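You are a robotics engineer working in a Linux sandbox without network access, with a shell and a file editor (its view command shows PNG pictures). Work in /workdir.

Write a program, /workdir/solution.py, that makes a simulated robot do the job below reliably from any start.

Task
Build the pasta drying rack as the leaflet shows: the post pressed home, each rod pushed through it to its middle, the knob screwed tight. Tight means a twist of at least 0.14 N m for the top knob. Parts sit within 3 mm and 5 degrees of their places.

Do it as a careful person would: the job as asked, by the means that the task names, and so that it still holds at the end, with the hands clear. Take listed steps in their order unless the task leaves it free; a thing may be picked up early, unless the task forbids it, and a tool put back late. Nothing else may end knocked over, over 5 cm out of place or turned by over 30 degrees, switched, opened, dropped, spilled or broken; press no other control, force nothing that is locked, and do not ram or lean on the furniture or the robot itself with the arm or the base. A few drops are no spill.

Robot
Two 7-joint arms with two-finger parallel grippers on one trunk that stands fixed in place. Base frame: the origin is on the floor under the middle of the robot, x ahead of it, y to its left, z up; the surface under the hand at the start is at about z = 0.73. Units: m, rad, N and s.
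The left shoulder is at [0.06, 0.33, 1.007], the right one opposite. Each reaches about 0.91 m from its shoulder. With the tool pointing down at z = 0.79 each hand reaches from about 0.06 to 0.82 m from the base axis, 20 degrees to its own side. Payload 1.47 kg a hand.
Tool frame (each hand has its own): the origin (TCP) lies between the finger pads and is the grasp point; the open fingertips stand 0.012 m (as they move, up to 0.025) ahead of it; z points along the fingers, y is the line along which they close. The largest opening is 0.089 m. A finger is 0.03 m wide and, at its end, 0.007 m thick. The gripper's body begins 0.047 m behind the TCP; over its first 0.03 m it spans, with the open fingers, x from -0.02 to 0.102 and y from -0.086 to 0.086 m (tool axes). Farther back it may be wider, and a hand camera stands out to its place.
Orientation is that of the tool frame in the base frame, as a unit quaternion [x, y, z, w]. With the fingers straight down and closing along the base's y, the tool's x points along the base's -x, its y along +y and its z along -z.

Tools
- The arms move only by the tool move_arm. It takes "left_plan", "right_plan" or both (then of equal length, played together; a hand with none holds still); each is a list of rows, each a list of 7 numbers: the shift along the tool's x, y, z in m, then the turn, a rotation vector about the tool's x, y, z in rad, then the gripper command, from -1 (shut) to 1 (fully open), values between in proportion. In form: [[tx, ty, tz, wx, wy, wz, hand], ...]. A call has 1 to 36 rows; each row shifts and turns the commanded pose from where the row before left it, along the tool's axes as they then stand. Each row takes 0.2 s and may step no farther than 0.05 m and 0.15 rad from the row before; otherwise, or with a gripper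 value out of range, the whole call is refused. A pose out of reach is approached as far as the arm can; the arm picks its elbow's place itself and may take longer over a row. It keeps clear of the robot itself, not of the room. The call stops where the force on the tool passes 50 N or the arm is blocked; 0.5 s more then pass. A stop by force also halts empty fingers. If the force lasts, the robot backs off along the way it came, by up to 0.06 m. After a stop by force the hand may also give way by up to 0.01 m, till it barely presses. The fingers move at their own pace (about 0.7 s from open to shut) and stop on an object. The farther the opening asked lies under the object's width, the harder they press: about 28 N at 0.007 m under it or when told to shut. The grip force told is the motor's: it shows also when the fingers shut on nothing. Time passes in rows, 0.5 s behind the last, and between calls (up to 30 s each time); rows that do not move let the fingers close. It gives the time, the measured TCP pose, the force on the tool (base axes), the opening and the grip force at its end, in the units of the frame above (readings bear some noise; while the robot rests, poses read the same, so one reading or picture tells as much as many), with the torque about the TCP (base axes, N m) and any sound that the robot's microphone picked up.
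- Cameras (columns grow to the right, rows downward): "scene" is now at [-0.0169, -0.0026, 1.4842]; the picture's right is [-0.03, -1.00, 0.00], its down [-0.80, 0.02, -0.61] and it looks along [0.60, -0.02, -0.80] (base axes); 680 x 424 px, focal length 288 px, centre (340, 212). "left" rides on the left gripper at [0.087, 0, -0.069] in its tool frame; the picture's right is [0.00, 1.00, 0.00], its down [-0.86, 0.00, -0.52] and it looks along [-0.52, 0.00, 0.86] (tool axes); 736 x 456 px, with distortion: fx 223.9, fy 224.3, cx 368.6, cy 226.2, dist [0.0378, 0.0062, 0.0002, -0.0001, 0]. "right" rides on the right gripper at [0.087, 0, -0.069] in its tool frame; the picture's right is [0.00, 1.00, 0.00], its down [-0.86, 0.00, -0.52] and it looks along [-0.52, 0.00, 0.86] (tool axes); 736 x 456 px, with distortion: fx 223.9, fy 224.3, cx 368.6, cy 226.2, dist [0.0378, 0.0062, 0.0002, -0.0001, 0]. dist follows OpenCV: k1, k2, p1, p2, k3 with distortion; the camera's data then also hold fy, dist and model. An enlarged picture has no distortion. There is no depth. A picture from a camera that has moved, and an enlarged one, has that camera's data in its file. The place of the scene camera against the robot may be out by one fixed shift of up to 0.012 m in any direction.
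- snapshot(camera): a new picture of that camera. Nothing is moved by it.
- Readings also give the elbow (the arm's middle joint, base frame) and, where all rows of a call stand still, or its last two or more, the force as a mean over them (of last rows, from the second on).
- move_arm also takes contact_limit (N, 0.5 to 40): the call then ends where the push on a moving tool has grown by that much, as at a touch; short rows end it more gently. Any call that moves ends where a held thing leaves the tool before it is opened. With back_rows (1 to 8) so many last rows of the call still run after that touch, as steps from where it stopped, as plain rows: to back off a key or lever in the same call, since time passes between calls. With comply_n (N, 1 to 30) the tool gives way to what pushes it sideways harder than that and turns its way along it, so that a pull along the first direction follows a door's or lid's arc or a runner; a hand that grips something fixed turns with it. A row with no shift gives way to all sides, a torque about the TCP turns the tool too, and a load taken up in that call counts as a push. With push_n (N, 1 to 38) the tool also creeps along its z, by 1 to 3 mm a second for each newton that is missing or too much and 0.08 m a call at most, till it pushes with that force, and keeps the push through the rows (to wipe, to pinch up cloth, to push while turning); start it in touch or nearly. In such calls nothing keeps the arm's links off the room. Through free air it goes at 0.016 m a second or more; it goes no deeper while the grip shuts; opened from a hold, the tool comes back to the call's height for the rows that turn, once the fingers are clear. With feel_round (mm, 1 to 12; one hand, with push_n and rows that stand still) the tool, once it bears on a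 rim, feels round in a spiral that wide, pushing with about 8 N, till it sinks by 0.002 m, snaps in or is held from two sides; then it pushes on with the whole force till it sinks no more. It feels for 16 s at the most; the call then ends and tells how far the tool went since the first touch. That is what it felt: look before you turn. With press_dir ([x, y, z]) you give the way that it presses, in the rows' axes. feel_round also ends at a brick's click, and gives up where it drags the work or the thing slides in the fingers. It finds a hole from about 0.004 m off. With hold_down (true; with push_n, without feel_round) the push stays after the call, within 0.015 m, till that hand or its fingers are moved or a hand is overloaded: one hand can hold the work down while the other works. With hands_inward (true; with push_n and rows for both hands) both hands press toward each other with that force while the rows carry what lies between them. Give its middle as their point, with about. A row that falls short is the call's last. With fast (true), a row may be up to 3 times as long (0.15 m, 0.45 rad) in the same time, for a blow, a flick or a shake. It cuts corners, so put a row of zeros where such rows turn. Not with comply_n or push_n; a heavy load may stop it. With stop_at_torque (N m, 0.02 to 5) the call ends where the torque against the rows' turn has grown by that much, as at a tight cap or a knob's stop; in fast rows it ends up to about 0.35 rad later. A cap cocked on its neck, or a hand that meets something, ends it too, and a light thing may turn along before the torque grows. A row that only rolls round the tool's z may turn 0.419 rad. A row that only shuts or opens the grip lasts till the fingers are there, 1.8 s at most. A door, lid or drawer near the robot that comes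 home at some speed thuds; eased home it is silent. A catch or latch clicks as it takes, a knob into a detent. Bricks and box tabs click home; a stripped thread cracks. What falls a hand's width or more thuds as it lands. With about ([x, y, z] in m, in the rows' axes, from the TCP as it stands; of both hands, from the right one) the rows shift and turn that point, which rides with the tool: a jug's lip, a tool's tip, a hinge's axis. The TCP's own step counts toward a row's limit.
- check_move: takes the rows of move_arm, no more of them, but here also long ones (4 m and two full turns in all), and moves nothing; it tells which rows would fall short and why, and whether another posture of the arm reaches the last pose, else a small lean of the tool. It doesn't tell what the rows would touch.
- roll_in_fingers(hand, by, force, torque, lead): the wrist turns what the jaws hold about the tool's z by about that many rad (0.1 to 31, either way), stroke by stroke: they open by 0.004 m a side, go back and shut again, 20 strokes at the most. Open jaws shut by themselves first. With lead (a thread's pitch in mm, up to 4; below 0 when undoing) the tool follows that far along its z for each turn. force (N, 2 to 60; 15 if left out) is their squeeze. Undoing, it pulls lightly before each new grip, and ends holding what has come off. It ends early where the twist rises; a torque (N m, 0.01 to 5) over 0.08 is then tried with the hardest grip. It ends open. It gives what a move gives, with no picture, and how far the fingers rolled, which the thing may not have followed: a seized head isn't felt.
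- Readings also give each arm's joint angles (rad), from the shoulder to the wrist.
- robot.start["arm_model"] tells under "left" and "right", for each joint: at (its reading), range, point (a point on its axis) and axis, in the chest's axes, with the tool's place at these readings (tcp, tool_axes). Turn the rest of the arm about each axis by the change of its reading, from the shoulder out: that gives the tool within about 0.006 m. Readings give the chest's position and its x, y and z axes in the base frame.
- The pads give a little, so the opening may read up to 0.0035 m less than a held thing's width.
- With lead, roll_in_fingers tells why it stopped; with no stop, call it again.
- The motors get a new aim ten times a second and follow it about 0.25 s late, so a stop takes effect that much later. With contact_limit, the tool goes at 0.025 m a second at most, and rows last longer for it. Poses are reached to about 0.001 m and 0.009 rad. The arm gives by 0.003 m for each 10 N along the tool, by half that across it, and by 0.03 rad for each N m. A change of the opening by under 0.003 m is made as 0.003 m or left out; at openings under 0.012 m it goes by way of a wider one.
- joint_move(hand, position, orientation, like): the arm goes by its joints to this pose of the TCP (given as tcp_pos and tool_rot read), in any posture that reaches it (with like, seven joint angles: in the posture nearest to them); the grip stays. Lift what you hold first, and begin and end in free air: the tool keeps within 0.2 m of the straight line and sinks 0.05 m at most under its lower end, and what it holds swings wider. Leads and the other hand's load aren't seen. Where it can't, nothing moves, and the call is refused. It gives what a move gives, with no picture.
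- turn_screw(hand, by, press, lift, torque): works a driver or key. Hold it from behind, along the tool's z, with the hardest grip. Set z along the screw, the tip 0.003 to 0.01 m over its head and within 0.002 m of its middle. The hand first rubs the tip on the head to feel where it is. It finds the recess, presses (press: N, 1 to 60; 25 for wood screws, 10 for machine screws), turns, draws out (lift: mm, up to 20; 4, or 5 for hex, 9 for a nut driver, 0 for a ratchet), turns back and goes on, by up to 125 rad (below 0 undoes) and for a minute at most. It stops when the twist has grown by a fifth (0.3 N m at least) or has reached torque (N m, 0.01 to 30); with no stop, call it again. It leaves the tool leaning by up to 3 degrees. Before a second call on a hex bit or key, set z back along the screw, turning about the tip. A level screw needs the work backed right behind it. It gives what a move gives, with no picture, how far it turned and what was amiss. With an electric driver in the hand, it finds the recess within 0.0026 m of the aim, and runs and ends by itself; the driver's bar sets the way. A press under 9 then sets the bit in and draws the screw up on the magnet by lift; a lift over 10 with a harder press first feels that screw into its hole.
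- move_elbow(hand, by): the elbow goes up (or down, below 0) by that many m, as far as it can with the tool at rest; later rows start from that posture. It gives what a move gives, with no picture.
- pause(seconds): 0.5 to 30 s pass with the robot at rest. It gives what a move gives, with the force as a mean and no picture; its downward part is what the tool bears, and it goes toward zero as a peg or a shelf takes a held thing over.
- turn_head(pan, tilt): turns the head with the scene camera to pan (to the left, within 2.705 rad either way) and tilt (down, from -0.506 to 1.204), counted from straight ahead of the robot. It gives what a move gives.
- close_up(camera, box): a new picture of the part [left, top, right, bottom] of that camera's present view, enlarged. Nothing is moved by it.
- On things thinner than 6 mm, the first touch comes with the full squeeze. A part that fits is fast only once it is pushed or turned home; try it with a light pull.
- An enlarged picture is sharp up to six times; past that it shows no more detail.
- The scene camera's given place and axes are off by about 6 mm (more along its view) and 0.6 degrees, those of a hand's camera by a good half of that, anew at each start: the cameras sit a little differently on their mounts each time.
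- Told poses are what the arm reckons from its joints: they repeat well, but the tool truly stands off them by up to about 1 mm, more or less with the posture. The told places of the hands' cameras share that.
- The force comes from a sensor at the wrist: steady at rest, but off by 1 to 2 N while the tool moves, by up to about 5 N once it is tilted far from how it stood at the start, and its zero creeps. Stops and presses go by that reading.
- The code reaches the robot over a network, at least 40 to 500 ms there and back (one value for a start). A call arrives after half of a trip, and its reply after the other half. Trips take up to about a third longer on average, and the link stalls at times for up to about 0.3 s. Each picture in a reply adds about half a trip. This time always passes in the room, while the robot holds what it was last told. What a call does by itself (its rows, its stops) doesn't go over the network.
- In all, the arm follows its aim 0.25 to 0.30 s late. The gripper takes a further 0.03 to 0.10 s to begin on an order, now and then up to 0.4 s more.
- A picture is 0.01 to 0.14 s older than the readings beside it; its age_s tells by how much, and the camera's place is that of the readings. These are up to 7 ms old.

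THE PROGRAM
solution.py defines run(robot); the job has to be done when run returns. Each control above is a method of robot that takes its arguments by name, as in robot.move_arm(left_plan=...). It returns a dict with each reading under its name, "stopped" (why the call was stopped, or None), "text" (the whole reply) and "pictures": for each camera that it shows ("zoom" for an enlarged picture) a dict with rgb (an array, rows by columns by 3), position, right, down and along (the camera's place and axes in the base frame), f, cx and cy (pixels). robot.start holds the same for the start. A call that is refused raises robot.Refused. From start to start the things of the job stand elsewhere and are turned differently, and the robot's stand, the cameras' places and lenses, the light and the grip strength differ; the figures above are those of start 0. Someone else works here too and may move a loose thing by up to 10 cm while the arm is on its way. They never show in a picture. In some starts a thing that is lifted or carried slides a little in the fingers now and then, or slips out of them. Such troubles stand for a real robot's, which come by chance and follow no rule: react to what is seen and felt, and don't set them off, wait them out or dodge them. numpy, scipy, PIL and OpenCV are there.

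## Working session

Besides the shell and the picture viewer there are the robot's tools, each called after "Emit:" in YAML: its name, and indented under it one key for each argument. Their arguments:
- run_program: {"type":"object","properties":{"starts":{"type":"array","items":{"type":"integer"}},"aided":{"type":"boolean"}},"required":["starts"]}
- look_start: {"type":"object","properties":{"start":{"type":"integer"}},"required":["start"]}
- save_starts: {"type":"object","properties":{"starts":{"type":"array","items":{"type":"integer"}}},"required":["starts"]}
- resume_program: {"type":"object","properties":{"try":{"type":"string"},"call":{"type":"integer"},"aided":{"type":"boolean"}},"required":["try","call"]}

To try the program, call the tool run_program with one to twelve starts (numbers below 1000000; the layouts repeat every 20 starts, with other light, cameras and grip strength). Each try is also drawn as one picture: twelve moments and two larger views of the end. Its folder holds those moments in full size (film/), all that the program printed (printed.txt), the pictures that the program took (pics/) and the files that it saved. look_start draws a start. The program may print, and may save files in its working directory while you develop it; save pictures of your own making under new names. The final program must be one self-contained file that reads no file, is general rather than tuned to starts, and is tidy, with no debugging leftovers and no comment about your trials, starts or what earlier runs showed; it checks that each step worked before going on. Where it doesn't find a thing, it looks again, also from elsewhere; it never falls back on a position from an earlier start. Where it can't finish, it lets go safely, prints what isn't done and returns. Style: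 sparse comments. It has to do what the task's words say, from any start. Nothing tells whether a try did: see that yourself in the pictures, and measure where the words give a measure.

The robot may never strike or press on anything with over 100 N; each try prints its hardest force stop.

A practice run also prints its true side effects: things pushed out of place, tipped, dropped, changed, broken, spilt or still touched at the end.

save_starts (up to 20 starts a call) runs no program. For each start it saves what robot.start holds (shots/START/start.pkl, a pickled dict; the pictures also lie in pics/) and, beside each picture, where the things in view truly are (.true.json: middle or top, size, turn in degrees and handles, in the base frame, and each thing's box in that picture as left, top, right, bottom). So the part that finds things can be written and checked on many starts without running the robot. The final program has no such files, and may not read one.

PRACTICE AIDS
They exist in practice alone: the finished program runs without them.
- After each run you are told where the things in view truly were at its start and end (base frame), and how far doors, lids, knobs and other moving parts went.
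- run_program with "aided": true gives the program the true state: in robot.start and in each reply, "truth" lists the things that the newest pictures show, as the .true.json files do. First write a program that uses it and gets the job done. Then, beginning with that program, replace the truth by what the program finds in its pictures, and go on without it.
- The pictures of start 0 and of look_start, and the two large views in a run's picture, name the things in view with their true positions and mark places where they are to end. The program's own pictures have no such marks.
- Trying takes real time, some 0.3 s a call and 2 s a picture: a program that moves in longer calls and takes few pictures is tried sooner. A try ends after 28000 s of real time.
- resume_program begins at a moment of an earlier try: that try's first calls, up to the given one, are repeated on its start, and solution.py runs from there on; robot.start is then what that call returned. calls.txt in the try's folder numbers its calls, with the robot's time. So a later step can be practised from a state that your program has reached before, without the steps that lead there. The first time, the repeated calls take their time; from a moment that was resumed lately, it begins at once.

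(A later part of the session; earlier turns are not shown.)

```bash
cd /workdir && ls dev && wc -l dev/p*.py && cat dev/build.sh
```

```text
build.sh
col.py
dbg0.py
dbg1.py
draw.py
ds.py
g1.py
g2.py
g3.py
g4.py
kin.py
lib0.py
newslide.py
p1_base.py
p1_geo.py
p2_search.py
p2_shapes.py
p2_vision.py
p3_arm.py
p4_eyes.py
p5_job.py
qs.py
slips.py
sol021.py
t1.py
t2.py
t3.py
t4.py
t5.py
t6.py
x1.py
x2.py
x3.py
   76 dev/p1_base.py
   14 dev/p1_geo.py
  144 dev/p2_search.py
  147 dev/p2_shapes.py
  208 dev/p2_vision.py
  119 dev/p3_arm.py
   43 dev/p4_eyes.py
  700 dev/p5_job.py
 1451 total
#!/bin/bash
cd /workdir/dev
if [ "$1" = final ]; then cat p1_base.py p1_geo.py p2_vision.py p2_shapes.py p2_search.py p3_arm.py p4_eyes.py p5_job.py > ../solution.py
else cat p1_base.py p1_geo.py p2_vision.py p2_shapes.py p2_search.py p3_arm.py p4_eyes.py p5_job.py dbg0.py draw.py dbg1.py $2 > ../solution.py; fi
python3 -c "import ast;ast.parse(open('/workdir/solution.py').read())" && (python3 -m pyflakes ../solution.py 2>/dev/null | head)
```

```bash
cd /workdir && cat dev/p1_base.py dev/p1_geo.py dev/p2_vision.py
```

```text
"""Builds the pasta drying rack: feet, post, nine rods, knob."""
from contextlib import suppress

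import cv2
import numpy as np
from numpy.linalg import inv, norm
from scipy.spatial.transform import Rotation

PI = np.pi
EX, EY, EZ = np.eye(3)
MM = 0.001
DEG = PI / 180
FULL_OPENING = 0.089


class Trouble(Exception):
    """A step didn't work out."""


def unit(v):
    v = np.asarray(v, float)
    return v / np.maximum(norm(v, axis=-1, keepdims=True), 1e-12)


def rot(w):
    return Rotation.from_rotvec(np.asarray(w, float)).as_matrix()


def rotvec(R):
    return Rotation.from_matrix(R).as_rotvec()


def pose(p=(0, 0, 0), R=None):
    T = np.eye(4)
    T[:3, 3] = p
    if R is not None:
        T[:3, :3] = R
    return T


def spin(w):
    return pose(R=rot(w))


def carry(T, X):
    return np.asarray(X, float) @ T[:3, :3].T + T[:3, 3]


def wrap(a, period=2 * PI):
    return (a + period / 2) % period - period / 2


def heading(v):
    return np.arctan2(v[1], v[0])


def toward(a):
    return np.stack([np.cos(a), np.sin(a), 0 * np.asarray(a)], -1)


def down(azimuth, lean=0.0):
    """Fingers down with the camera toward azimuth; lean tips the wrist to the camera's side."""
    return rot(EZ * azimuth) @ rot(EY * lean) @ np.diag([1.0, -1.0, -1.0])


def between(a, b):
    """The least rotation vector that takes direction a to b."""
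    axis = np.cross(a, b)
    return unit(axis) * np.arctan2(norm(axis), np.dot(a, b))


def camera_pose(pic):
    axes = np.column_stack([pic["right"], pic["down"], pic["along"]])
    return pose(pic["position"], Rotation.from_matrix(axes).as_matrix())


# The kit's dimensions; FOOT, NOTCH, MORTISE and TENON are half-widths, then the height.
FOOT = (0.12, 0.023, 0.03)
FOOT_END, FOOT_FLAT, NOTCH, BEVEL = 0.018, 0.06, 0.0237, 0.002
MORTISE = (0.0126, 0.0076)
TENON, TENON_BEVEL = (0.012, 0.007, 0.0268), 0.0025
POST_RADIUS, POST_HEIGHT, STUD_HEIGHT = 0.018, 0.3, 0.013
HOLE_RADIUS = 0.0063
HOLES = [(0.1225 + 0.01954 * k, (100 + 20 * k) * DEG) for k in range(9)]
PLAIN_HOLES = HOLES[:7] + HOLES[8:]
ROD_RADIUS, ROD_HALF = 0.006, 0.15
KNOB_RADIUS, KNOB_HEIGHT = 0.017, 0.03
KNOB_PITCH = 1.0  # mm a turn


class Frame:
    """A pose to be estimated, with how far it may lie from its first guess (own axes)."""

    def __init__(self, T, shift=0.0, turn=0.0):
        self.T, self.prior = T.copy(), T.copy()
        self.slack = np.r_[np.broadcast_to(shift, 3), np.broadcast_to(turn, 3)].astype(float)

    def restart(self, shift=0.0, turn=0.0):
        """Takes the present estimate as the first guess."""
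        self.__init__(self.T, shift, turn)
        return self


def chain(frames):
    T = np.eye(4)
    for frame in frames:
        T = T @ frame.T
    return T


def colours(rgb):
    log = np.log(cv2.GaussianBlur(rgb.astype(np.float32), (0, 0), 0.8) + 4)
    red, yellow = log[..., 0] - log[..., 1], log[..., 1] - log[..., 2]
    return np.dstack([log.mean(2), red - yellow, red + yellow])


def table_colour(rgb):
    """Brightness, hue and saturation of the bare table, the largest wooden area in view."""
    c = colours(rgb).reshape(-1, 3)
    c = c[c[:, 0] > 3.8]
    return np.median(c[c[:, 2] > np.percentile(c[:, 2], 93) - 0.15], axis=0)


def ramp(x, a, b):
    return np.clip((x - a) / (b - a), 0, 1)


def sample(image, uv):
    uv = uv.astype(np.float32)
    flat = uv.reshape(-1, uv.shape[-2], 2)
    out = cv2.remap(image, flat[..., 0], flat[..., 1], cv2.INTER_LINEAR, borderMode=cv2.BORDER_REPLICATE)
    return out.reshape(uv.shape[:-1] + image.shape[2:])


class View:
    """An undistorted picture, the frames that place its camera, what is wood in it and what blocks the sight."""

    def __init__(self, pic, frames, table, clutter=()):
        self.frames, self.clutter = frames, list(clutter)
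        self.f, self.centre = pic["f"], np.array([pic["cx"], pic["cy"]])
        self.size = np.array(pic["rgb"].shape[1::-1])
        self.rgb = cv2.GaussianBlur(pic["rgb"].astype(np.float32), (0, 0), 0.7)
        bright, hue, sat = np.moveaxis(colours(pic["rgb"]) - table.astype(np.float32), 2, 0)
        wood = ramp(sat, -0.26, -0.16)
        dark = ramp(hue + 0.12 * np.clip(sat - 0.05, 0, 0.4) + 0.04 * np.clip(-bright - 0.3, 0, 0.7), 0.025, 0.06)
        self.maps = {"dark": wood * dark, "pale": wood * ramp(-hue, 0.035, 0.07), "wood": wood, "bright": bright}

    def project(self, X):
        c = carry(inv(chain(self.frames)), X)
        depth = np.maximum(c[..., 2], 1e-3)
        return self.centre + self.f * c[..., :2] / depth[..., None], depth

    def shows(self, uv, border=2):
        return np.all((uv > border) & (uv < self.size - 1 - border), axis=-1)


class Body:
    def __init__(self, shape, *frames):
        self.shape, self.frames = shape, frames

    @property
    def T(self):
        return chain(self.frames)


def hidden(X, eye, bodies):
    """Which of the points X can't be seen from eye."""
    ray = eye - X
    length = norm(ray, axis=1, keepdims=True)
    out = np.zeros(len(X), bool)
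    for body in bodies:
        back = inv(body.T)
        start, way = carry(back, X), (ray / length) @ back[:3, :3].T
        low, high = body.shape.box
        with np.errstate(divide="ignore", invalid="ignore"):
            t = np.stack([(low - start) / way, (high - start) / way])
        near = np.maximum(np.nanmax(t.min(0), axis=1), 1.5 * MM)
        far = np.minimum(np.nanmin(t.max(0), axis=1), length[:, 0] - 0.02)
        k = np.flatnonzero((far > near) & ~out)
        t = near[k, None] + (far - near)[k, None] * np.linspace(0.02, 0.98, 20)
        out[k] = body.shape.inside(start[k, None] + t[..., None] * way[k, None]).any(1)
    return out


def in_line(X, eye, bodies):
    """Which of the points X have one of the bodies before or behind them."""
    return hidden(X + 0.4 * unit(X - eye), eye, bodies)


def find_edges(view, body, blockers, reach, rough):
    """Looks across the body's expected edges, within reach (m), for the real ones."""
    T, eye = body.T, chain(view.frames)[:3, 3]
    P, along, outward, outline = body.shape.edges(carry(inv(T), eye))
    X = carry(T, P)
    uv, depth = view.project(X)
    keep = view.shows(uv, 4) & (depth > 0.03) & (outline | (not rough))
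    keep[keep] = ~hidden(X[keep], eye, blockers)
    if rough:
        alike = [other for other in blockers if other is not body and other.shape.wood == body.shape.wood]
        keep[keep] = ~in_line(X[keep], eye, alike)
    tangent = view.project(X + along @ T[:3, :3].T * 1e-4)[0] - uv
    keep &= norm(tangent, axis=1) > 0.1e-4 * view.f / depth
    if keep.sum() < 3:
        return None
    P, X, uv, depth, tangent = P[keep], X[keep], uv[keep], depth[keep], unit(tangent[keep])
    normal = tangent[:, ::-1] * [1, -1]
    side = view.project(X + outward[keep] @ T[:3, :3].T * 1e-4)[0] - uv
    normal *= np.where(np.sum(side * normal, 1) < 0, -1, 1)[:, None]
    scale = view.f / depth
    span = np.maximum(reach * scale, 2.5)
    stride = np.maximum(span / 12, 0.5)
    across = np.arange(-18, 19) * stride[:, None]
    breadth = np.clip(0.5 * MM * scale, 0.7, 2.0)[:, None, None] * np.linspace(-1.5, 1.5, 5)[:, None]
    spots = (uv[:, None, None] + breadth[..., None] * tangent[:, None, None]
             + across[:, None, :, None] * normal[:, None, None])
    if rough:
        line = sample(view.maps[body.shape.wood], spots).mean(1)
        total = np.cumsum(line, axis=1)
        mean = (total[:, 4:] - total[:, :-4]) / 4
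        score = np.pad(mean[:, :-5] - mean[:, 5:], ((0, 0), (5, 4)))
        least = 0.3
    else:
        line = sample(view.rgb, spots).mean(1)
        change = np.pad(line[:, 2:] - line[:, :-2], ((0, 0), (1, 1), (0, 0))) / (2 * stride[:, None, None])
        tone = unit(line + 4)
        shade = np.sum(change * tone, 2)
        tint = norm(change - shade[..., None] * tone, axis=2)
        score = np.hypot(shade, 3 * tint) / (norm(line.mean(1), axis=1, keepdims=True) + 20)
        least = 0.012
    peak = (score >= np.roll(score, 1, 1)) & (score > np.roll(score, -1, 1))
    peak &= (np.abs(across) <= span[:, None]) & view.shows(spots[:, 2])
    best = np.argmax(score * peak * np.exp(-0.7 * (across / span[:, None]) ** 2), axis=1).clip(1, 35)
    k = np.arange(len(best))
    a, b, c = score[k, best - 1], score[k, best], score[k, best + 1]
    offset = across[k, best] + stride * np.clip(0.5 * (a - c) / np.minimum(a - 2 * b + c, -1e-9), -1, 1)
    weight = peak[k, best] * ramp(b, least, 2.5 * least) * ramp(sample(view.maps["wood"], spots[:, 2]).max(1), 0.1, 0.4)
    return {"P": P, "uv": uv + offset[:, None] * normal, "normal": normal, "weight": weight, "scale": scale}


def residuals(view, body, edges):
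    X = carry(body.T, edges["P"])
    uv, depth = view.project(X)
    return np.sum((uv - edges["uv"]) * edges["normal"], axis=1), X, uv, depth


def improve(found, free, noise):
    """One robust Gauss-Newton step on all free frames."""
    slot = {id(frame): 6 * i for i, frame in enumerate(free)}
    slack = np.maximum(np.concatenate([frame.slack for frame in free]), 1e-6)
    drift = [inv(frame.prior) @ frame.T for frame in free]
    H = np.diag(slack ** -2)
    g = np.concatenate([np.r_[D[:3, 3], rotvec(D[:3, :3])] for D in drift]) / slack ** 2
    for view, body, edges in found:
        r, X, uv, depth = residuals(view, body, edges)
        n = edges["normal"]
        pull = np.column_stack([n * view.f, -np.sum(n * (uv - view.centre), 1)]) / depth[:, None]
        pull = pull @ chain(view.frames)[:3, :3].T
        J = np.zeros((len(r), len(g)))
        for frames, sign in ((body.frames, 1), (view.frames, -1)):
            T = np.eye(4)
            for frame in frames:
                T = T @ frame.T
                if id(frame) in slot:
                    twist = np.hstack([pull @ T[:3, :3], np.cross(X - T[:3, 3], pull) @ T[:3, :3]])
                    J[:, slot[id(frame)]:slot[id(frame)] + 6] += sign * twist
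        sigma = np.hypot(0.5, noise * edges["scale"])
        w = edges["weight"] / (1 + (r / sigma / 1.5) ** 2) ** 2 / (2 * sigma) ** 2
        H += J.T @ (J * w[:, None])
        g += J.T @ (w * r)
    step = -slack * np.linalg.solve(H * np.outer(slack, slack), g * slack)
    for frame in free:
        s = step[slot[id(frame)]:][:6]
        frame.T = frame.T @ pose(s[:3], rot(s[3:]))


def fit(scenes, reach=8 * MM):
    """Fits bodies to pictures, from within reach (m) of their poses; scenes holds (view, bodies)."""
    frames = [f for view, bodies in scenes for part in [view, *bodies] for f in part.frames]
    free = list({id(f): f for f in frames if f.slack.any()}.values())
    stages = [(r, True) for r in reach * 0.6 ** np.r_[0, np.arange(8)] if r > 2 * MM]
    stages += [(r * MM, False) for r in (1.6, 1.2, 0.9, 0.7)]
    for span, rough in stages:
        found = [(view, body, find_edges(view, body, bodies + view.clutter, span, rough))
                 for view, bodies in scenes for body in bodies]
        found = [item for item in found if item[2]]
        for noise in (0.6, 0.35, 0.2):
            improve(found, free, noise * span)


def match(view, body, others=()):
    """The share of the body's expected edges that the view shows in their places."""
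    edges = find_edges(view, body, [body, *others, *view.clutter], 0.7 * MM, False)
    if not edges:
        return 0.0
    met = np.abs(residuals(view, body, edges)[0]) < np.hypot(1.0, 0.5 * MM * edges["scale"])
    return np.sum(met & (edges["weight"] > 0.3)) / (len(met) + 6)
```

```bash
cd /workdir && cat dev/p2_shapes.py dev/p2_search.py
```

```text
def line_samples(a, b, n1, n2, gap):
    """Points on a straight edge between two faces with normals n1 and n2."""
    a, b = np.asarray(a, float), np.asarray(b, float)
    n = max(2, int(norm(b - a) / gap))
    P = a + (b - a) * ((np.arange(n) + 0.7) / (n + 0.4))[:, None]
    return np.stack(np.broadcast_arrays(P, unit(b - a), unit(n1), unit(n2)), 1)


def ring_samples(radius, z, slope1, slope2, n):
    """Points on a circle round z between two faces; slopes are the normals' elevations."""
    radial = toward((np.arange(n) + 0.5) * 2 * PI / n)
    normals = [radial * np.cos(s) + EZ * np.sin(s) for s in (slope1, slope2)]
    return np.stack([radial * radius + EZ * z, np.cross(EZ, radial), *normals], 1)


def facing(samples, eye):
    P, along, n1, n2 = np.moveaxis(samples, 1, 0)
    a, b = np.sum(unit(eye - P) * n1, 1), np.sum(unit(eye - P) * n2, 1)
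    seen = (np.maximum(a, b) > 0.08) & (np.abs(a) + np.abs(b) > 0.1)
    return P[seen], along[seen], (n1 + n2)[seen], (np.minimum(a, b) < 0)[seen]


def limbs(radius, heights, eye):
    """The two outlines of a cylinder round z."""
    half = np.arccos(min(radius / max(norm(eye[:2]), 1e-6), 1))
    radial = np.repeat(toward(heading(eye) + np.array([half, -half])), len(heights), axis=0)
    P = radial * radius + EZ * np.tile(heights, 2)[:, None]
    return P, 0 * P + EZ, radial, np.ones(len(P), bool)


def joined(*parts):
    return [np.concatenate(columns) for columns in zip(*parts)]


class Foot:
    """A half-lapped foot: x along it, z up from the middle of its sole."""
    wood = "dark"

    def __init__(self, notch_on_top):
        self.notch_on_top = notch_on_top
        L, W, H = FOOT
        self.box = np.array([[-L, -W, 0], [L, W, H]])
        if notch_on_top:
            half = [(L, 0), (L, FOOT_END), (FOOT_FLAT, H), (NOTCH + BEVEL, H), (NOTCH, H - BEVEL), (NOTCH, H / 2)]
            rim, (a, b) = H / 2, MORTISE
        else:
            half = [(NOTCH, H / 2), (NOTCH, 0), (L, 0), (L, FOOT_END), (FOOT_FLAT, H)]
            rim, (b, a) = H, MORTISE
        corners = np.array([(x, 0, z) for x, z in half] + [(-x, 0, z) for x, z in half[::-1]])
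        normals = unit(np.cross(np.roll(corners, -1, 0) - corners, -EY))
        parts = []
        for i, c in enumerate(corners):
            following = corners[(i + 1) % len(corners)]
            if norm(following - c) > 0.01:
                parts += [line_samples(c + s * W * EY, following + s * W * EY, normals[i], s * EY, 0.005) for s in (1, -1)]
            concave = abs(abs(c[0]) - NOTCH) + abs(c[2] - H / 2) < 1e-6
            if normals[i] @ normals[i - 1] < 0.5 and not concave:
                parts.append(line_samples(c - W * EY, c + W * EY, normals[i], normals[i - 1], 0.003))
        for s in (1, -1):
            parts.append(line_samples((s * a, -b, rim), (s * a, b, rim), EZ, -s * EX, 0.0015))
            parts.append(line_samples((-a, s * b, rim), (a, s * b, rim), EZ, -s * EY, 0.0015))
        self.samples = np.concatenate(parts)

    def edges(self, eye):
        P, along, outward, outline = facing(self.samples, eye)
        return P, along, outward, outline & (np.abs(P[:, 0]) > NOTCH + 2 * MM)

    def inside(self, P):
        x, y, z = np.abs(P[..., 0]), np.abs(P[..., 1]), P[..., 2]
        top = np.interp(x, [FOOT_FLAT, FOOT[0]], [FOOT[2], FOOT_END])
        notch = (x < NOTCH + 0.3 * MM) & ((z > FOOT[2] / 2 - 0.3 * MM) == self.notch_on_top)
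        a, b = MORTISE if self.notch_on_top else MORTISE[::-1]
        return (z < top - 0.2 * MM) & (z > 0) & (x < FOOT[0]) & (y < FOOT[1] - 0.2 * MM) & ~notch & ~((x < a) & (y < b))


class Post:
    """The post: z up from its shoulder, x along the wide side of its tenon."""
    wood = "pale"

    def __init__(self):
        R = POST_RADIUS
        self.box = np.array([[-R, -R, -TENON[2]], [R, R, POST_HEIGHT]])
        a, b, depth = TENON
        parts = [ring_samples(R, 0, 0, -PI / 2, 36), ring_samples(R, POST_HEIGHT, 0, PI / 2, 36)]
        for s in (1, -1):
            parts += [line_samples((s * a, t * b, -2 * MM), (s * a, t * b, 4 * MM - depth), s * EX, t * EY, 0.0015) for t in (1, -1)]
            parts.append(line_samples((TENON_BEVEL - a, s * b, -depth), (a - TENON_BEVEL, s * b, -depth), s * EY, -EZ, 0.0015))
        self.samples = np.concatenate(parts)
        t = (np.arange(20) + 0.5) * 2 * PI / 20
        side, up = HOLE_RADIUS * np.cos(t), HOLE_RADIUS * np.sin(t)
        out = np.sqrt(R ** 2 - side ** 2)
        rim = np.column_stack([out, side, up])
        rim = np.stack([rim, unit(np.column_stack([side * up / out, -up, side])), unit(rim * [1, 1, 0]), -unit(rim * [0, 1, 1])], 1)
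        self.rims = np.concatenate([rim @ rot(EZ * (angle + flip)).T + np.outer([1, 0, 0, 0], EZ * height)
                                    for height, angle in PLAIN_HOLES for flip in (0, PI)])

    def edges(self, eye):
        rims = self.rims[np.sum(unit(eye - self.rims[:, 0]) * self.rims[:, 2], 1) > 0.15]
        return joined(facing(self.samples, eye), limbs(POST_RADIUS, np.arange(0.003, POST_HEIGHT, 0.004), eye),
                      (rims[:, 0], rims[:, 1], rims[:, 3], np.zeros(len(rims), bool)))

    def inside(self, P):
        tenon = np.all(np.abs(P) < np.subtract(TENON, 0.2 * MM), axis=-1)
        return tenon | (norm(P[..., :2], axis=-1) < POST_RADIUS - 0.3 * MM) & (P[..., 2] > 0)


class Turned:
    """A round part about z with a cylinder as its second-lowest stretch; profile holds (radius, z)."""

    def __init__(self, wood, profile, gap):
        self.wood, self.profile, self.gap = wood, np.array(profile), gap
        r, z = self.profile.T
        self.box = np.array([[-r.max(), -r.max(), z[0]], [r.max(), r.max(), z[-1]]])
        slopes = np.r_[-PI / 2, np.arctan2(-np.diff(r), np.diff(z)), PI / 2]
        self.rings = [ring_samples(r[i], z[i], slopes[i], slopes[i + 1], int(r[i] / 0.00035)) for i in range(len(r))]

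    def edges(self, eye):
        parts = [facing(ring, eye) for ring in self.rings]
        parts[1:-1] = [[column[part[3]] for column in part] for part in parts[1:-1]]
        (radius, low), (_, high) = self.profile[1:3]
        return joined(*parts, limbs(radius, np.arange(low + self.gap / 2, high, self.gap), eye))

    def inside(self, P):
        r, z = self.profile.T
        return norm(P[..., :2], axis=-1) < np.interp(P[..., 2], z, r, 0, 0) - 0.3 * MM


class Gripper:
    """What a gripper hides, in its tool frame."""
    wood = None
    box = np.array([[-0.05, -0.09, -0.3], [0.05, 0.09, 0.027]])

    def __init__(self, opening):
        self.half = opening / 2
        self.tip = fingertip(opening)

    def inside(self, P):
        x, y, z = np.abs(P[..., 0]), np.abs(P[..., 1]) - self.half, P[..., 2] - self.tip
        finger = (x < 0.017) & (y > -0.0003) & (y < 0.012 + 0.6 * np.clip(-z - 0.01, 0, 0.06)) & (z < 0.002)
        return finger | (P[..., 2] < -0.045) & (x < 0.032 + 0.3 * (-0.045 - P[..., 2])) & (np.abs(P[..., 1]) < 0.06)


def fingertip(opening):
    """How far the fingertips stand ahead of the TCP."""
    return 0.025 - 0.013 * (opening / FULL_OPENING) ** 2


LOWER, CROSS, POST = Foot(True), Foot(False), Post()
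ROD = Turned("pale", [(0.004, -ROD_HALF), (ROD_RADIUS, 0.003 - ROD_HALF), (ROD_RADIUS, ROD_HALF - 0.003), (0.004, ROD_HALF)], 0.004)
KNOB = Turned("dark", [(0.0148, 0), (KNOB_RADIUS, 0.0033), (KNOB_RADIUS, 0.0217), (0.013, KNOB_HEIGHT)], 0.0015)
LYING = np.array([[0, 0, 1], [1, 0, 0], [0, 1, 0.0]])
CELL = 0.003
FLOOR_PLAN = np.stack(np.meshgrid(np.arange(0.12, 0.95, CELL), np.arange(-0.85, 0.85, CELL), indexing="ij"), -1)


def corners(shape, T):
    low, high = shape.box
    return carry(T, np.array(np.meshgrid(*zip(low, high))).reshape(3, -1).T)


def middle(shape, T):
    return carry(T, shape.box.mean(0))


def at_height(z):
    return np.dstack([FLOOR_PLAN, np.full(FLOOR_PLAN.shape[:2], z)])


def overhead(view, name, z):
    """One of the view's maps, laid flat at height z."""
    uv, _ = view.project(at_height(z))
    return sample(view.maps[name], uv.clip(-9, 9999)) * view.shows(uv, 0)


def bars(plan, length, width, gap, count):
    """The best places for a bar in a flat map, as (score, place, angle)."""
    n = int((length / 2 + gap + 0.012) / CELL)
    x, y = np.mgrid[-n:n + 1, -n:n + 1] * CELL
    best, angles = np.zeros(plan.shape), np.zeros(plan.shape)
    for angle in np.arange(0, 180, 2 if length > width else 180) * DEG:
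        u, v = np.abs(x * np.cos(angle) + y * np.sin(angle)), np.abs(y * np.cos(angle) - x * np.sin(angle))
        outside = np.maximum(u - length / 2, v - width / 2) if length > width else np.hypot(u, v) - width / 2
        core, rim = ramp(-outside, -CELL / 2, CELL / 2), (outside > gap) & (outside < gap + 0.009)
        score = cv2.filter2D(plan.astype(np.float32), -1, core / core.sum() - rim / rim.sum(), borderType=cv2.BORDER_CONSTANT)
        angles[score > best] = angle
        best = np.maximum(best, score)
    found = []
    for _ in range(count):
        k = np.unravel_index(np.argmax(best), best.shape)
        found.append((best[k], FLOOR_PLAN[k], angles[k]))
        offset = (FLOOR_PLAN - FLOOR_PLAN[k]) @ rot(EZ * angles[k])[:2, :2]
        best[(np.abs(offset[..., 0]) < length * 0.7 + 0.01) & (np.abs(offset[..., 1]) < width * 0.8 + 0.006)] = 0
    return [item for item in found if item[0] > 0.3]


def guesses(view, shape, table_z, near=None, known=()):
    """Rough poses of parts of this shape that lie on the table in the view, best first."""
    length, width, gap, z, count = {LOWER: (0.24, 0.046, 0.006, 0.018, 3), CROSS: (0.24, 0.046, 0.006, 0.022, 3),
                                    POST: (0.32, 0.036, 0.006, 0.028, 2), ROD: (0.3, 0.012, 0.004, 0.024, 12),
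                                    KNOB: (0.036, 0.036, 0.008, 0.02, 4)}[shape]
    plan = overhead(view, shape.wood, table_z + z)
    if near is not None:
        plan[norm(FLOOR_PLAN - near[:2], axis=2) > 0.16 + length / 2] = 0
    cells = np.nonzero(plan > 0.05)
    plan[tuple(np.array(cells)[:, hidden_by_parts(view, at_height(table_z + z)[cells], known)])] = 0
    poses = []
    for _, (x, y), angle in bars(plan, length, width, gap, count):
        R = rot(EZ * angle) @ (LYING if shape in (POST, ROD) else np.eye(3))
        poses.append(pose(np.array([x, y, table_z + z]) - R @ shape.box.mean(0), R))
    return poses


def hidden_by_parts(view, X, bodies):
    """Which points appear at or next to one of the bodies."""
    mask = np.zeros(view.size[::-1], np.uint8)
    for body in bodies:
        uv, depth = view.project(corners(body.shape, body.T))
        if depth.min() > 0.01:
            cv2.fillConvexPoly(mask, cv2.convexHull(uv.clip(-9999, 9999).astype(np.int32)), 1)
    mask = cv2.dilate(mask, np.ones((5, 5), np.uint8))
    u, v = np.clip(view.project(X)[0], 0, view.size - 1).astype(int).T
    return mask[v, u] > 0


def hole_darkness(views, T):
    """How much darker than their rims the post's holes look, were it at T."""
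    total = []
    for view in views:
        eye = chain(view.frames)[:3, 3]
        for height, angle in PLAIN_HOLES:
            for out in (toward(angle), -toward(angle)):
                spot = carry(T, out * POST_RADIUS + EZ * (height + np.array([0, 0.003, -0.003, 0.0098, -0.0098]))[:, None])
                uv, _ = view.project(spot)
                square = unit(eye - spot[0]) @ T[:3, :3] @ out
                if square > 0.4 and view.shows(uv).all():
                    bright = sample(view.maps["bright"], uv)
                    total.append(square * np.clip(bright[3:].max() - bright[:3].mean(), 0, 0.8))
    return sum(total) / (len(total) + 2)


def slide_to_ends(views, T, reach, own=None):
    """How far along itself the rod at T has to go to cover what the views show of it."""
    n = int(reach / MM)
    X = carry(T, np.outer(np.arange(-ROD_HALF / MM - n, ROD_HALF / MM + n + 1) * MM, EZ))
    gain = np.zeros(len(X))
    for view in views:
        eye = chain(view.frames)[:3, 3]
        aside = unit(np.cross(X - eye, T[:3, 2])) * 0.011
        uv, depth = view.project(np.stack([X, X + aside, X - aside]))
        on, left, right = sample(view.maps["pale"], uv.clip(-9, 9999))
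        seen = view.shows(uv[0]) & (depth[0] > 0.03) & ~in_line(X, eye, [b for b in view.clutter if b is not own])
        gain += seen * (on * (1 - (left + right) / 4) - 0.5)
    shifts = np.arange(-n, n + 1)
    return shifts[np.argmax(np.convolve(gain, np.ones(len(X) - 2 * n), "valid") - 0.08 * np.abs(shifts))] * MM


def fit_lying(views, shape, T, reach=10 * MM):
    """Fits a part that lies loose, from a rough pose. Gives its pose and how well it matches."""
    def attempt(start, span, turn):
        pivot = pose(shape.box.mean(0))
        body = Body(shape, Frame(start @ pivot, 0.012, turn), Frame(inv(pivot)))
        for view in views:
            view.frames[0].T = view.frames[0].prior.copy()
        fit([(view, [body]) for view in views], span)
        return body.T, min(match(view, body) for view in views)

    if shape is POST:
        T = attempt(T, reach, [0.06, 0.06, 0])[0]
        ends = [T, T @ pose(EZ * (POST_HEIGHT - TENON[2]), rot(EX * PI)), T @ pose(EZ * POST_HEIGHT, rot(EX * PI))]
        options = [E @ pose(EZ * slide, rot(EZ * roll)) for E in ends
                   for slide in (-0.012, -0.006, 0, 0.006, 0.012) for roll in np.arange(0, PI, 12 * DEG)]
        return attempt(max(options, key=lambda option: hole_darkness(views, option)), 5 * MM, [0.03, 0.03, 0.15])
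    if shape is ROD:
        T = attempt(T, min(reach, 7 * MM), [0.04, 0.04, 0])[0]
        return attempt(T @ pose(EZ * slide_to_ends(views, T, 0.15)), 4 * MM, [0.04, 0.04, 0])
    if shape is KNOB:
        pivot = pose(shape.box.mean(0))
        tips = [0 * EZ] + [toward(a) * 0.4 for a in np.arange(6) * PI / 3]
        results = []
        for tip in tips:
            results.append(attempt(T @ pivot @ spin(tip) @ inv(pivot), reach, [0.2, 0.2, 0]))
            if results[-1][1] > 0.8:
                break
        return max(results, key=lambda result: result[1])
    results = [attempt(T, reach, [0.1, 0.05, 0.08])]
    for roll in (0.17, -0.17):
        if results[-1][1] < 0.85:
            results.append(attempt(results[0][0] @ spin(EX * roll), 4 * MM, [0.1, 0.05, 0.08]))
    return max(results, key=lambda result: result[1])
```

```bash
cd /workdir && cat dev/p3_arm.py dev/p4_eyes.py; cat dev/newslide.py
```

```text
class Arm:
    """One arm: keeps the commanded pose and turns goals into rows."""

    def __init__(self, robot, side):
        self.robot, self.side = robot, side
        model = robot.start["arm_model"][side]
        self.shoulder = np.add(model["point"][0], robot.start["chest position"])
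        self.roll_sign = np.sign(np.dot(model["axis"][6], model["tool_axes"][2]))
        self.heard = []
        self.read(robot.start)
        self.aim = self.tcp.copy()
        self.width = FULL_OPENING
        self.source = None

    def read(self, reply):
        self.reply = reply
        get = lambda name: reply[f"{self.side}_{name}"]
        self.tcp = pose(get("tcp_pos"), Rotation.from_quat(get("tool_rot")).as_matrix())
        self.force = np.array(reply.get(f"{self.side}_mean force", get("contact_force")))
        self.torque = np.array(get("wrist_torque"))
        self.opening = get("opening")
        self.joints = np.array(get("joint angles"))
        self.heard += [line for line in reply["text"].splitlines() if line.startswith("heard")]

    def outward(self, p):
        return heading(np.asarray(p) - self.shoulder)

    def row(self, shift=(0, 0, 0), turn=(0, 0, 0)):
        hand = np.clip(2 * self.width / FULL_OPENING - 1, -1, 1)
        return [float(v) for v in (*shift, *turn, hand)]

    def path(self, A, B, step, turn):
        """Poses from A to B; the wrist rolls the way that keeps it off its limit."""
        swing = between(A[:3, 2], B[:3, 2])
        roll = heading((rot(swing) @ A[:3, :3]).T @ B[:3, 0])
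        if abs(roll) > 1.2:
            sweep = wrap(self.outward(B[:3, 3]) - self.outward(self.tcp[:3, 3]))
            done = heading((rot(between(self.tcp[:3, 2], A[:3, 2])) @ self.tcp[:3, :3]).T @ A[:3, 0])
            wrist = self.joints[6] * self.roll_sign + done + sweep
            roll = min(roll + np.array([0, 2 * PI, -2 * PI]), key=lambda r: abs(wrist + r) + 0.1 * abs(r))
        shift = B[:3, 3] - A[:3, 3]
        n = int(max(1, np.ceil(norm(shift) / step), np.ceil(np.hypot(norm(swing), roll) / turn)))
        return [pose(A[:3, 3] + shift * s, rot(swing * s) @ A[:3, :3] @ rot(EZ * roll * s))
                for s in np.arange(1, n + 1) / n]

    def play(self, poses, rest=0, **options):
        """Runs through poses; gives why it stopped, or None."""
        poses = list(poses) + [poses[-1]] * rest
        for first in range(0, len(poses), 36):
            rows = []
            for T in poses[first:first + 36]:
                step = inv(self.aim) @ T
                rows.append(self.row(step[:3, 3], rotvec(step[:3, :3])))
                self.aim = T
            self.read(self.robot.move_arm(**{f"{self.side}_plan": rows}, **options))
            if self.reply["stopped"]:
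                self.aim = self.tcp.copy()
                return self.reply["stopped"]
        return None

    def move(self, *goals, step=0.04, turn=0.14, **options):
        poses, A = [], self.aim
        for B in goals:
            poses += self.path(A, B, step, turn)
            A = B
        return self.play(poses, **options)

    def miss(self, T):
        D = inv(T) @ self.tcp
        return norm(D[:3, 3]), norm(rotvec(D[:3, :3]))

    def go(self, *goals, **options):
        """A move through free air that has to arrive."""
        stopped = self.move(*goals, **options)
        for _ in range(2):
            far, off = self.miss(goals[-1])
            if stopped or (far < 2 * MM and off < 0.015):
                break
            self.aim = self.tcp.copy()
            stopped = self.move(goals[-1], **options)
        far, off = self.miss(goals[-1])
        if far > 5 * MM or off > 0.04:
            self.aim = self.tcp.copy()
            raise Trouble(f"the {self.side} hand fell short by {far:.3f} m ({stopped or 'out of reach'})")

    def trim(self, goal, step=0.01):
        """A short move that ends as near to goal as the arm can."""
        self.go(goal, step=step, rest=2)
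        for _ in range(2):
            far, off = self.miss(goal)
            if far < 0.8 * MM and off < 0.008:
                break
            D = inv(goal) @ self.tcp
            self.aim = goal @ pose(0.6 * D[:3, 3], rot(0.6 * rotvec(D[:3, :3])))
            self.move(goal, rest=2)

    def take_posture(self, joints):
        """Swings the elbow, with the tool staying where it is."""
        with suppress(self.robot.Refused):
            self.read(self.robot.joint_move(hand=self.side, like=[float(q) for q in joints], position=self.tcp[:3, 3].tolist(),
                                            orientation=Rotation.from_matrix(self.tcp[:3, :3]).as_quat().tolist()))
        self.aim = self.tcp.copy()

    def roll(self, by, torque):
        """Turns the knob between the fingers. Gives whether the twist rose to the torque."""
        self.read(self.robot.roll_in_fingers(hand=self.side, by=by, torque=torque, lead=float(np.sign(by)) * KNOB_PITCH))
        self.aim, self.width = self.tcp.copy(), self.opening
        return "torque" in (self.reply["stopped"] or "")

    def grip(self, width):
        self.width = width
        self.play([self.aim])
        return self.opening

    def rest(self, seconds=0.5):
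        self.read(self.robot.pause(seconds=seconds))
        return self.force


class Eyes:
    """The three cameras and how each sits on its mount."""

    def __init__(self, robot, arms, rods):
        self.robot, self.arms, self.rods = robot, arms, rods
        pictures = robot.start["pictures"]
        self.wide = {name: dict(pic, rgb=None, size=pic["rgb"].shape[1::-1]) for name, pic in pictures.items()}
        self.table = {name: table_colour(pic["rgb"]) for name, pic in pictures.items()}
        self.nominal = {side: inv(arm.tcp) @ camera_pose(self.wide[side]) for side, arm in arms.items()}
        self.nominal["scene"] = np.eye(4)
        self.mount = {name: Frame(T) for name, T in self.nominal.items()}

    def box(self, name, points, margin):
        """The part of the camera's picture that holds the points."""
        pic = self.wide[name]
        size = np.array(pic["size"], float)
        if points is None:
            return [0.0, 0.0, *map(float, size)]
        stance = self.arms[name].tcp if name in self.arms else camera_pose(pic)
        c = carry(inv(stance @ self.mount[name].T), points)
        depth = np.maximum(c[:, 2:], 0.02)
        spots = np.concatenate([c[:, :2] + s * margin for s in (1, -1)]) / np.tile(depth, (2, 1))
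        r2 = np.minimum(np.sum(spots ** 2, 1, keepdims=True), 4)
        k1, k2 = pic.get("dist", (0, 0))[:2]
        uv = np.clip(spots * (1 + k1 * r2 + k2 * r2 ** 2) * pic["f"] + [pic["cx"], pic["cy"]], 0, size)
        extent = size * np.clip((np.ptp(uv, axis=0) / size).max(), 1 / 6, 1)
        corner = np.clip((uv.min(0) + uv.max(0) - extent) / 2, 0, size - extent)
        return [float(v) for v in (*corner, *(corner + extent))]

    def view(self, name, points=None, margin=0.012):
        pic = self.robot.close_up(camera=name, box=self.box(name, points, margin))["pictures"]["zoom"]
        stance = Frame(camera_pose(pic) @ inv(self.nominal[name]), 0.5 * MM, 0.001)
        hands = [Body(Gripper(arm.opening), Frame(arm.tcp)) for arm in self.arms.values()]
        return View(pic, [stance, self.mount[name]], self.table[name], [*hands, *self.rods.values()])

    def stand(self, arm, target, azimuth, lean, distance):
        """The tool pose from which the hand's camera sees the target clear of the fingers."""
        away = (target - arm.shoulder) * [1, 1, 0]
        R = rot(np.cross(unit(away), EZ) * np.clip(2.5 * (norm(away) - 0.58), 0, 0.5)) @ down(azimuth, lean)
        eye = target - distance * R @ rot(EY * -0.26) @ EZ
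        return pose(eye - R @ self.mount[arm.side].T[:3, 3], R)


def slide_to_ends(views, T, reach, bodies=(), own=None):
    """How far along itself the rod at T has to go to cover what the views show of it."""
    shifts = np.arange(-reach, reach + MM / 2, MM)
    along = np.arange(-ROD_HALF - reach - 0.02, ROD_HALF + reach + 0.02, MM)
    X, score = carry(T, np.outer(along, EZ)), -np.minimum(np.abs(shifts) / (4 * MM), 1 + np.abs(shifts) / 0.03)
    for view in views:
        eye = chain(view.frames)[:3, 3]
        aside = np.cross(unit(X - eye), T[:3, 2])
        sine = np.maximum(norm(aside, axis=1), 0.1)
        uv, depth = view.project(X + np.array([-8.5, -4, -2, 0, 2, 4, 8.5])[:, None, None] * MM * unit(aside))
        rgb, pale = sample(view.rgb, uv.clip(-9, 9999)), sample(view.maps["pale"], uv[2:5].clip(-9, 9999)).mean(0)
        core = rgb[2:5].mean(0)
        contrast = lambda a, b: ramp(norm(a - b, axis=-1) / (norm(core, axis=-1) + 20), 0.03, 0.15)
        outlined = (contrast(rgb[0], rgb[1:3].mean(0)) + contrast(rgb[6], rgb[4:6].mean(0))) / 2
        others = [body for body in (*bodies, *view.clutter) if body is not own]
        seen = sine * view.shows(uv[3]) * (depth[3] > 0.03) * ~hidden(X + ROD_RADIUS * unit(eye - X), eye, others)
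        total = np.cumsum(seen * (pale * (0.5 + 0.5 * outlined) - 0.55))
        step = seen * contrast(np.roll(core, 2, 0), np.roll(core, -2, 0))
        for side in (1, -1):
            end = shifts + side * ROD_HALF
            end += side * 0.005 * np.interp(end, along, np.sqrt(1 - sine ** 2) / sine)
            score += side * np.interp(end - MM / 2, along, total) + 2 * np.interp(end, along, step * np.roll(pale, 3 * side))
    return shifts[np.argmax(score)]
```

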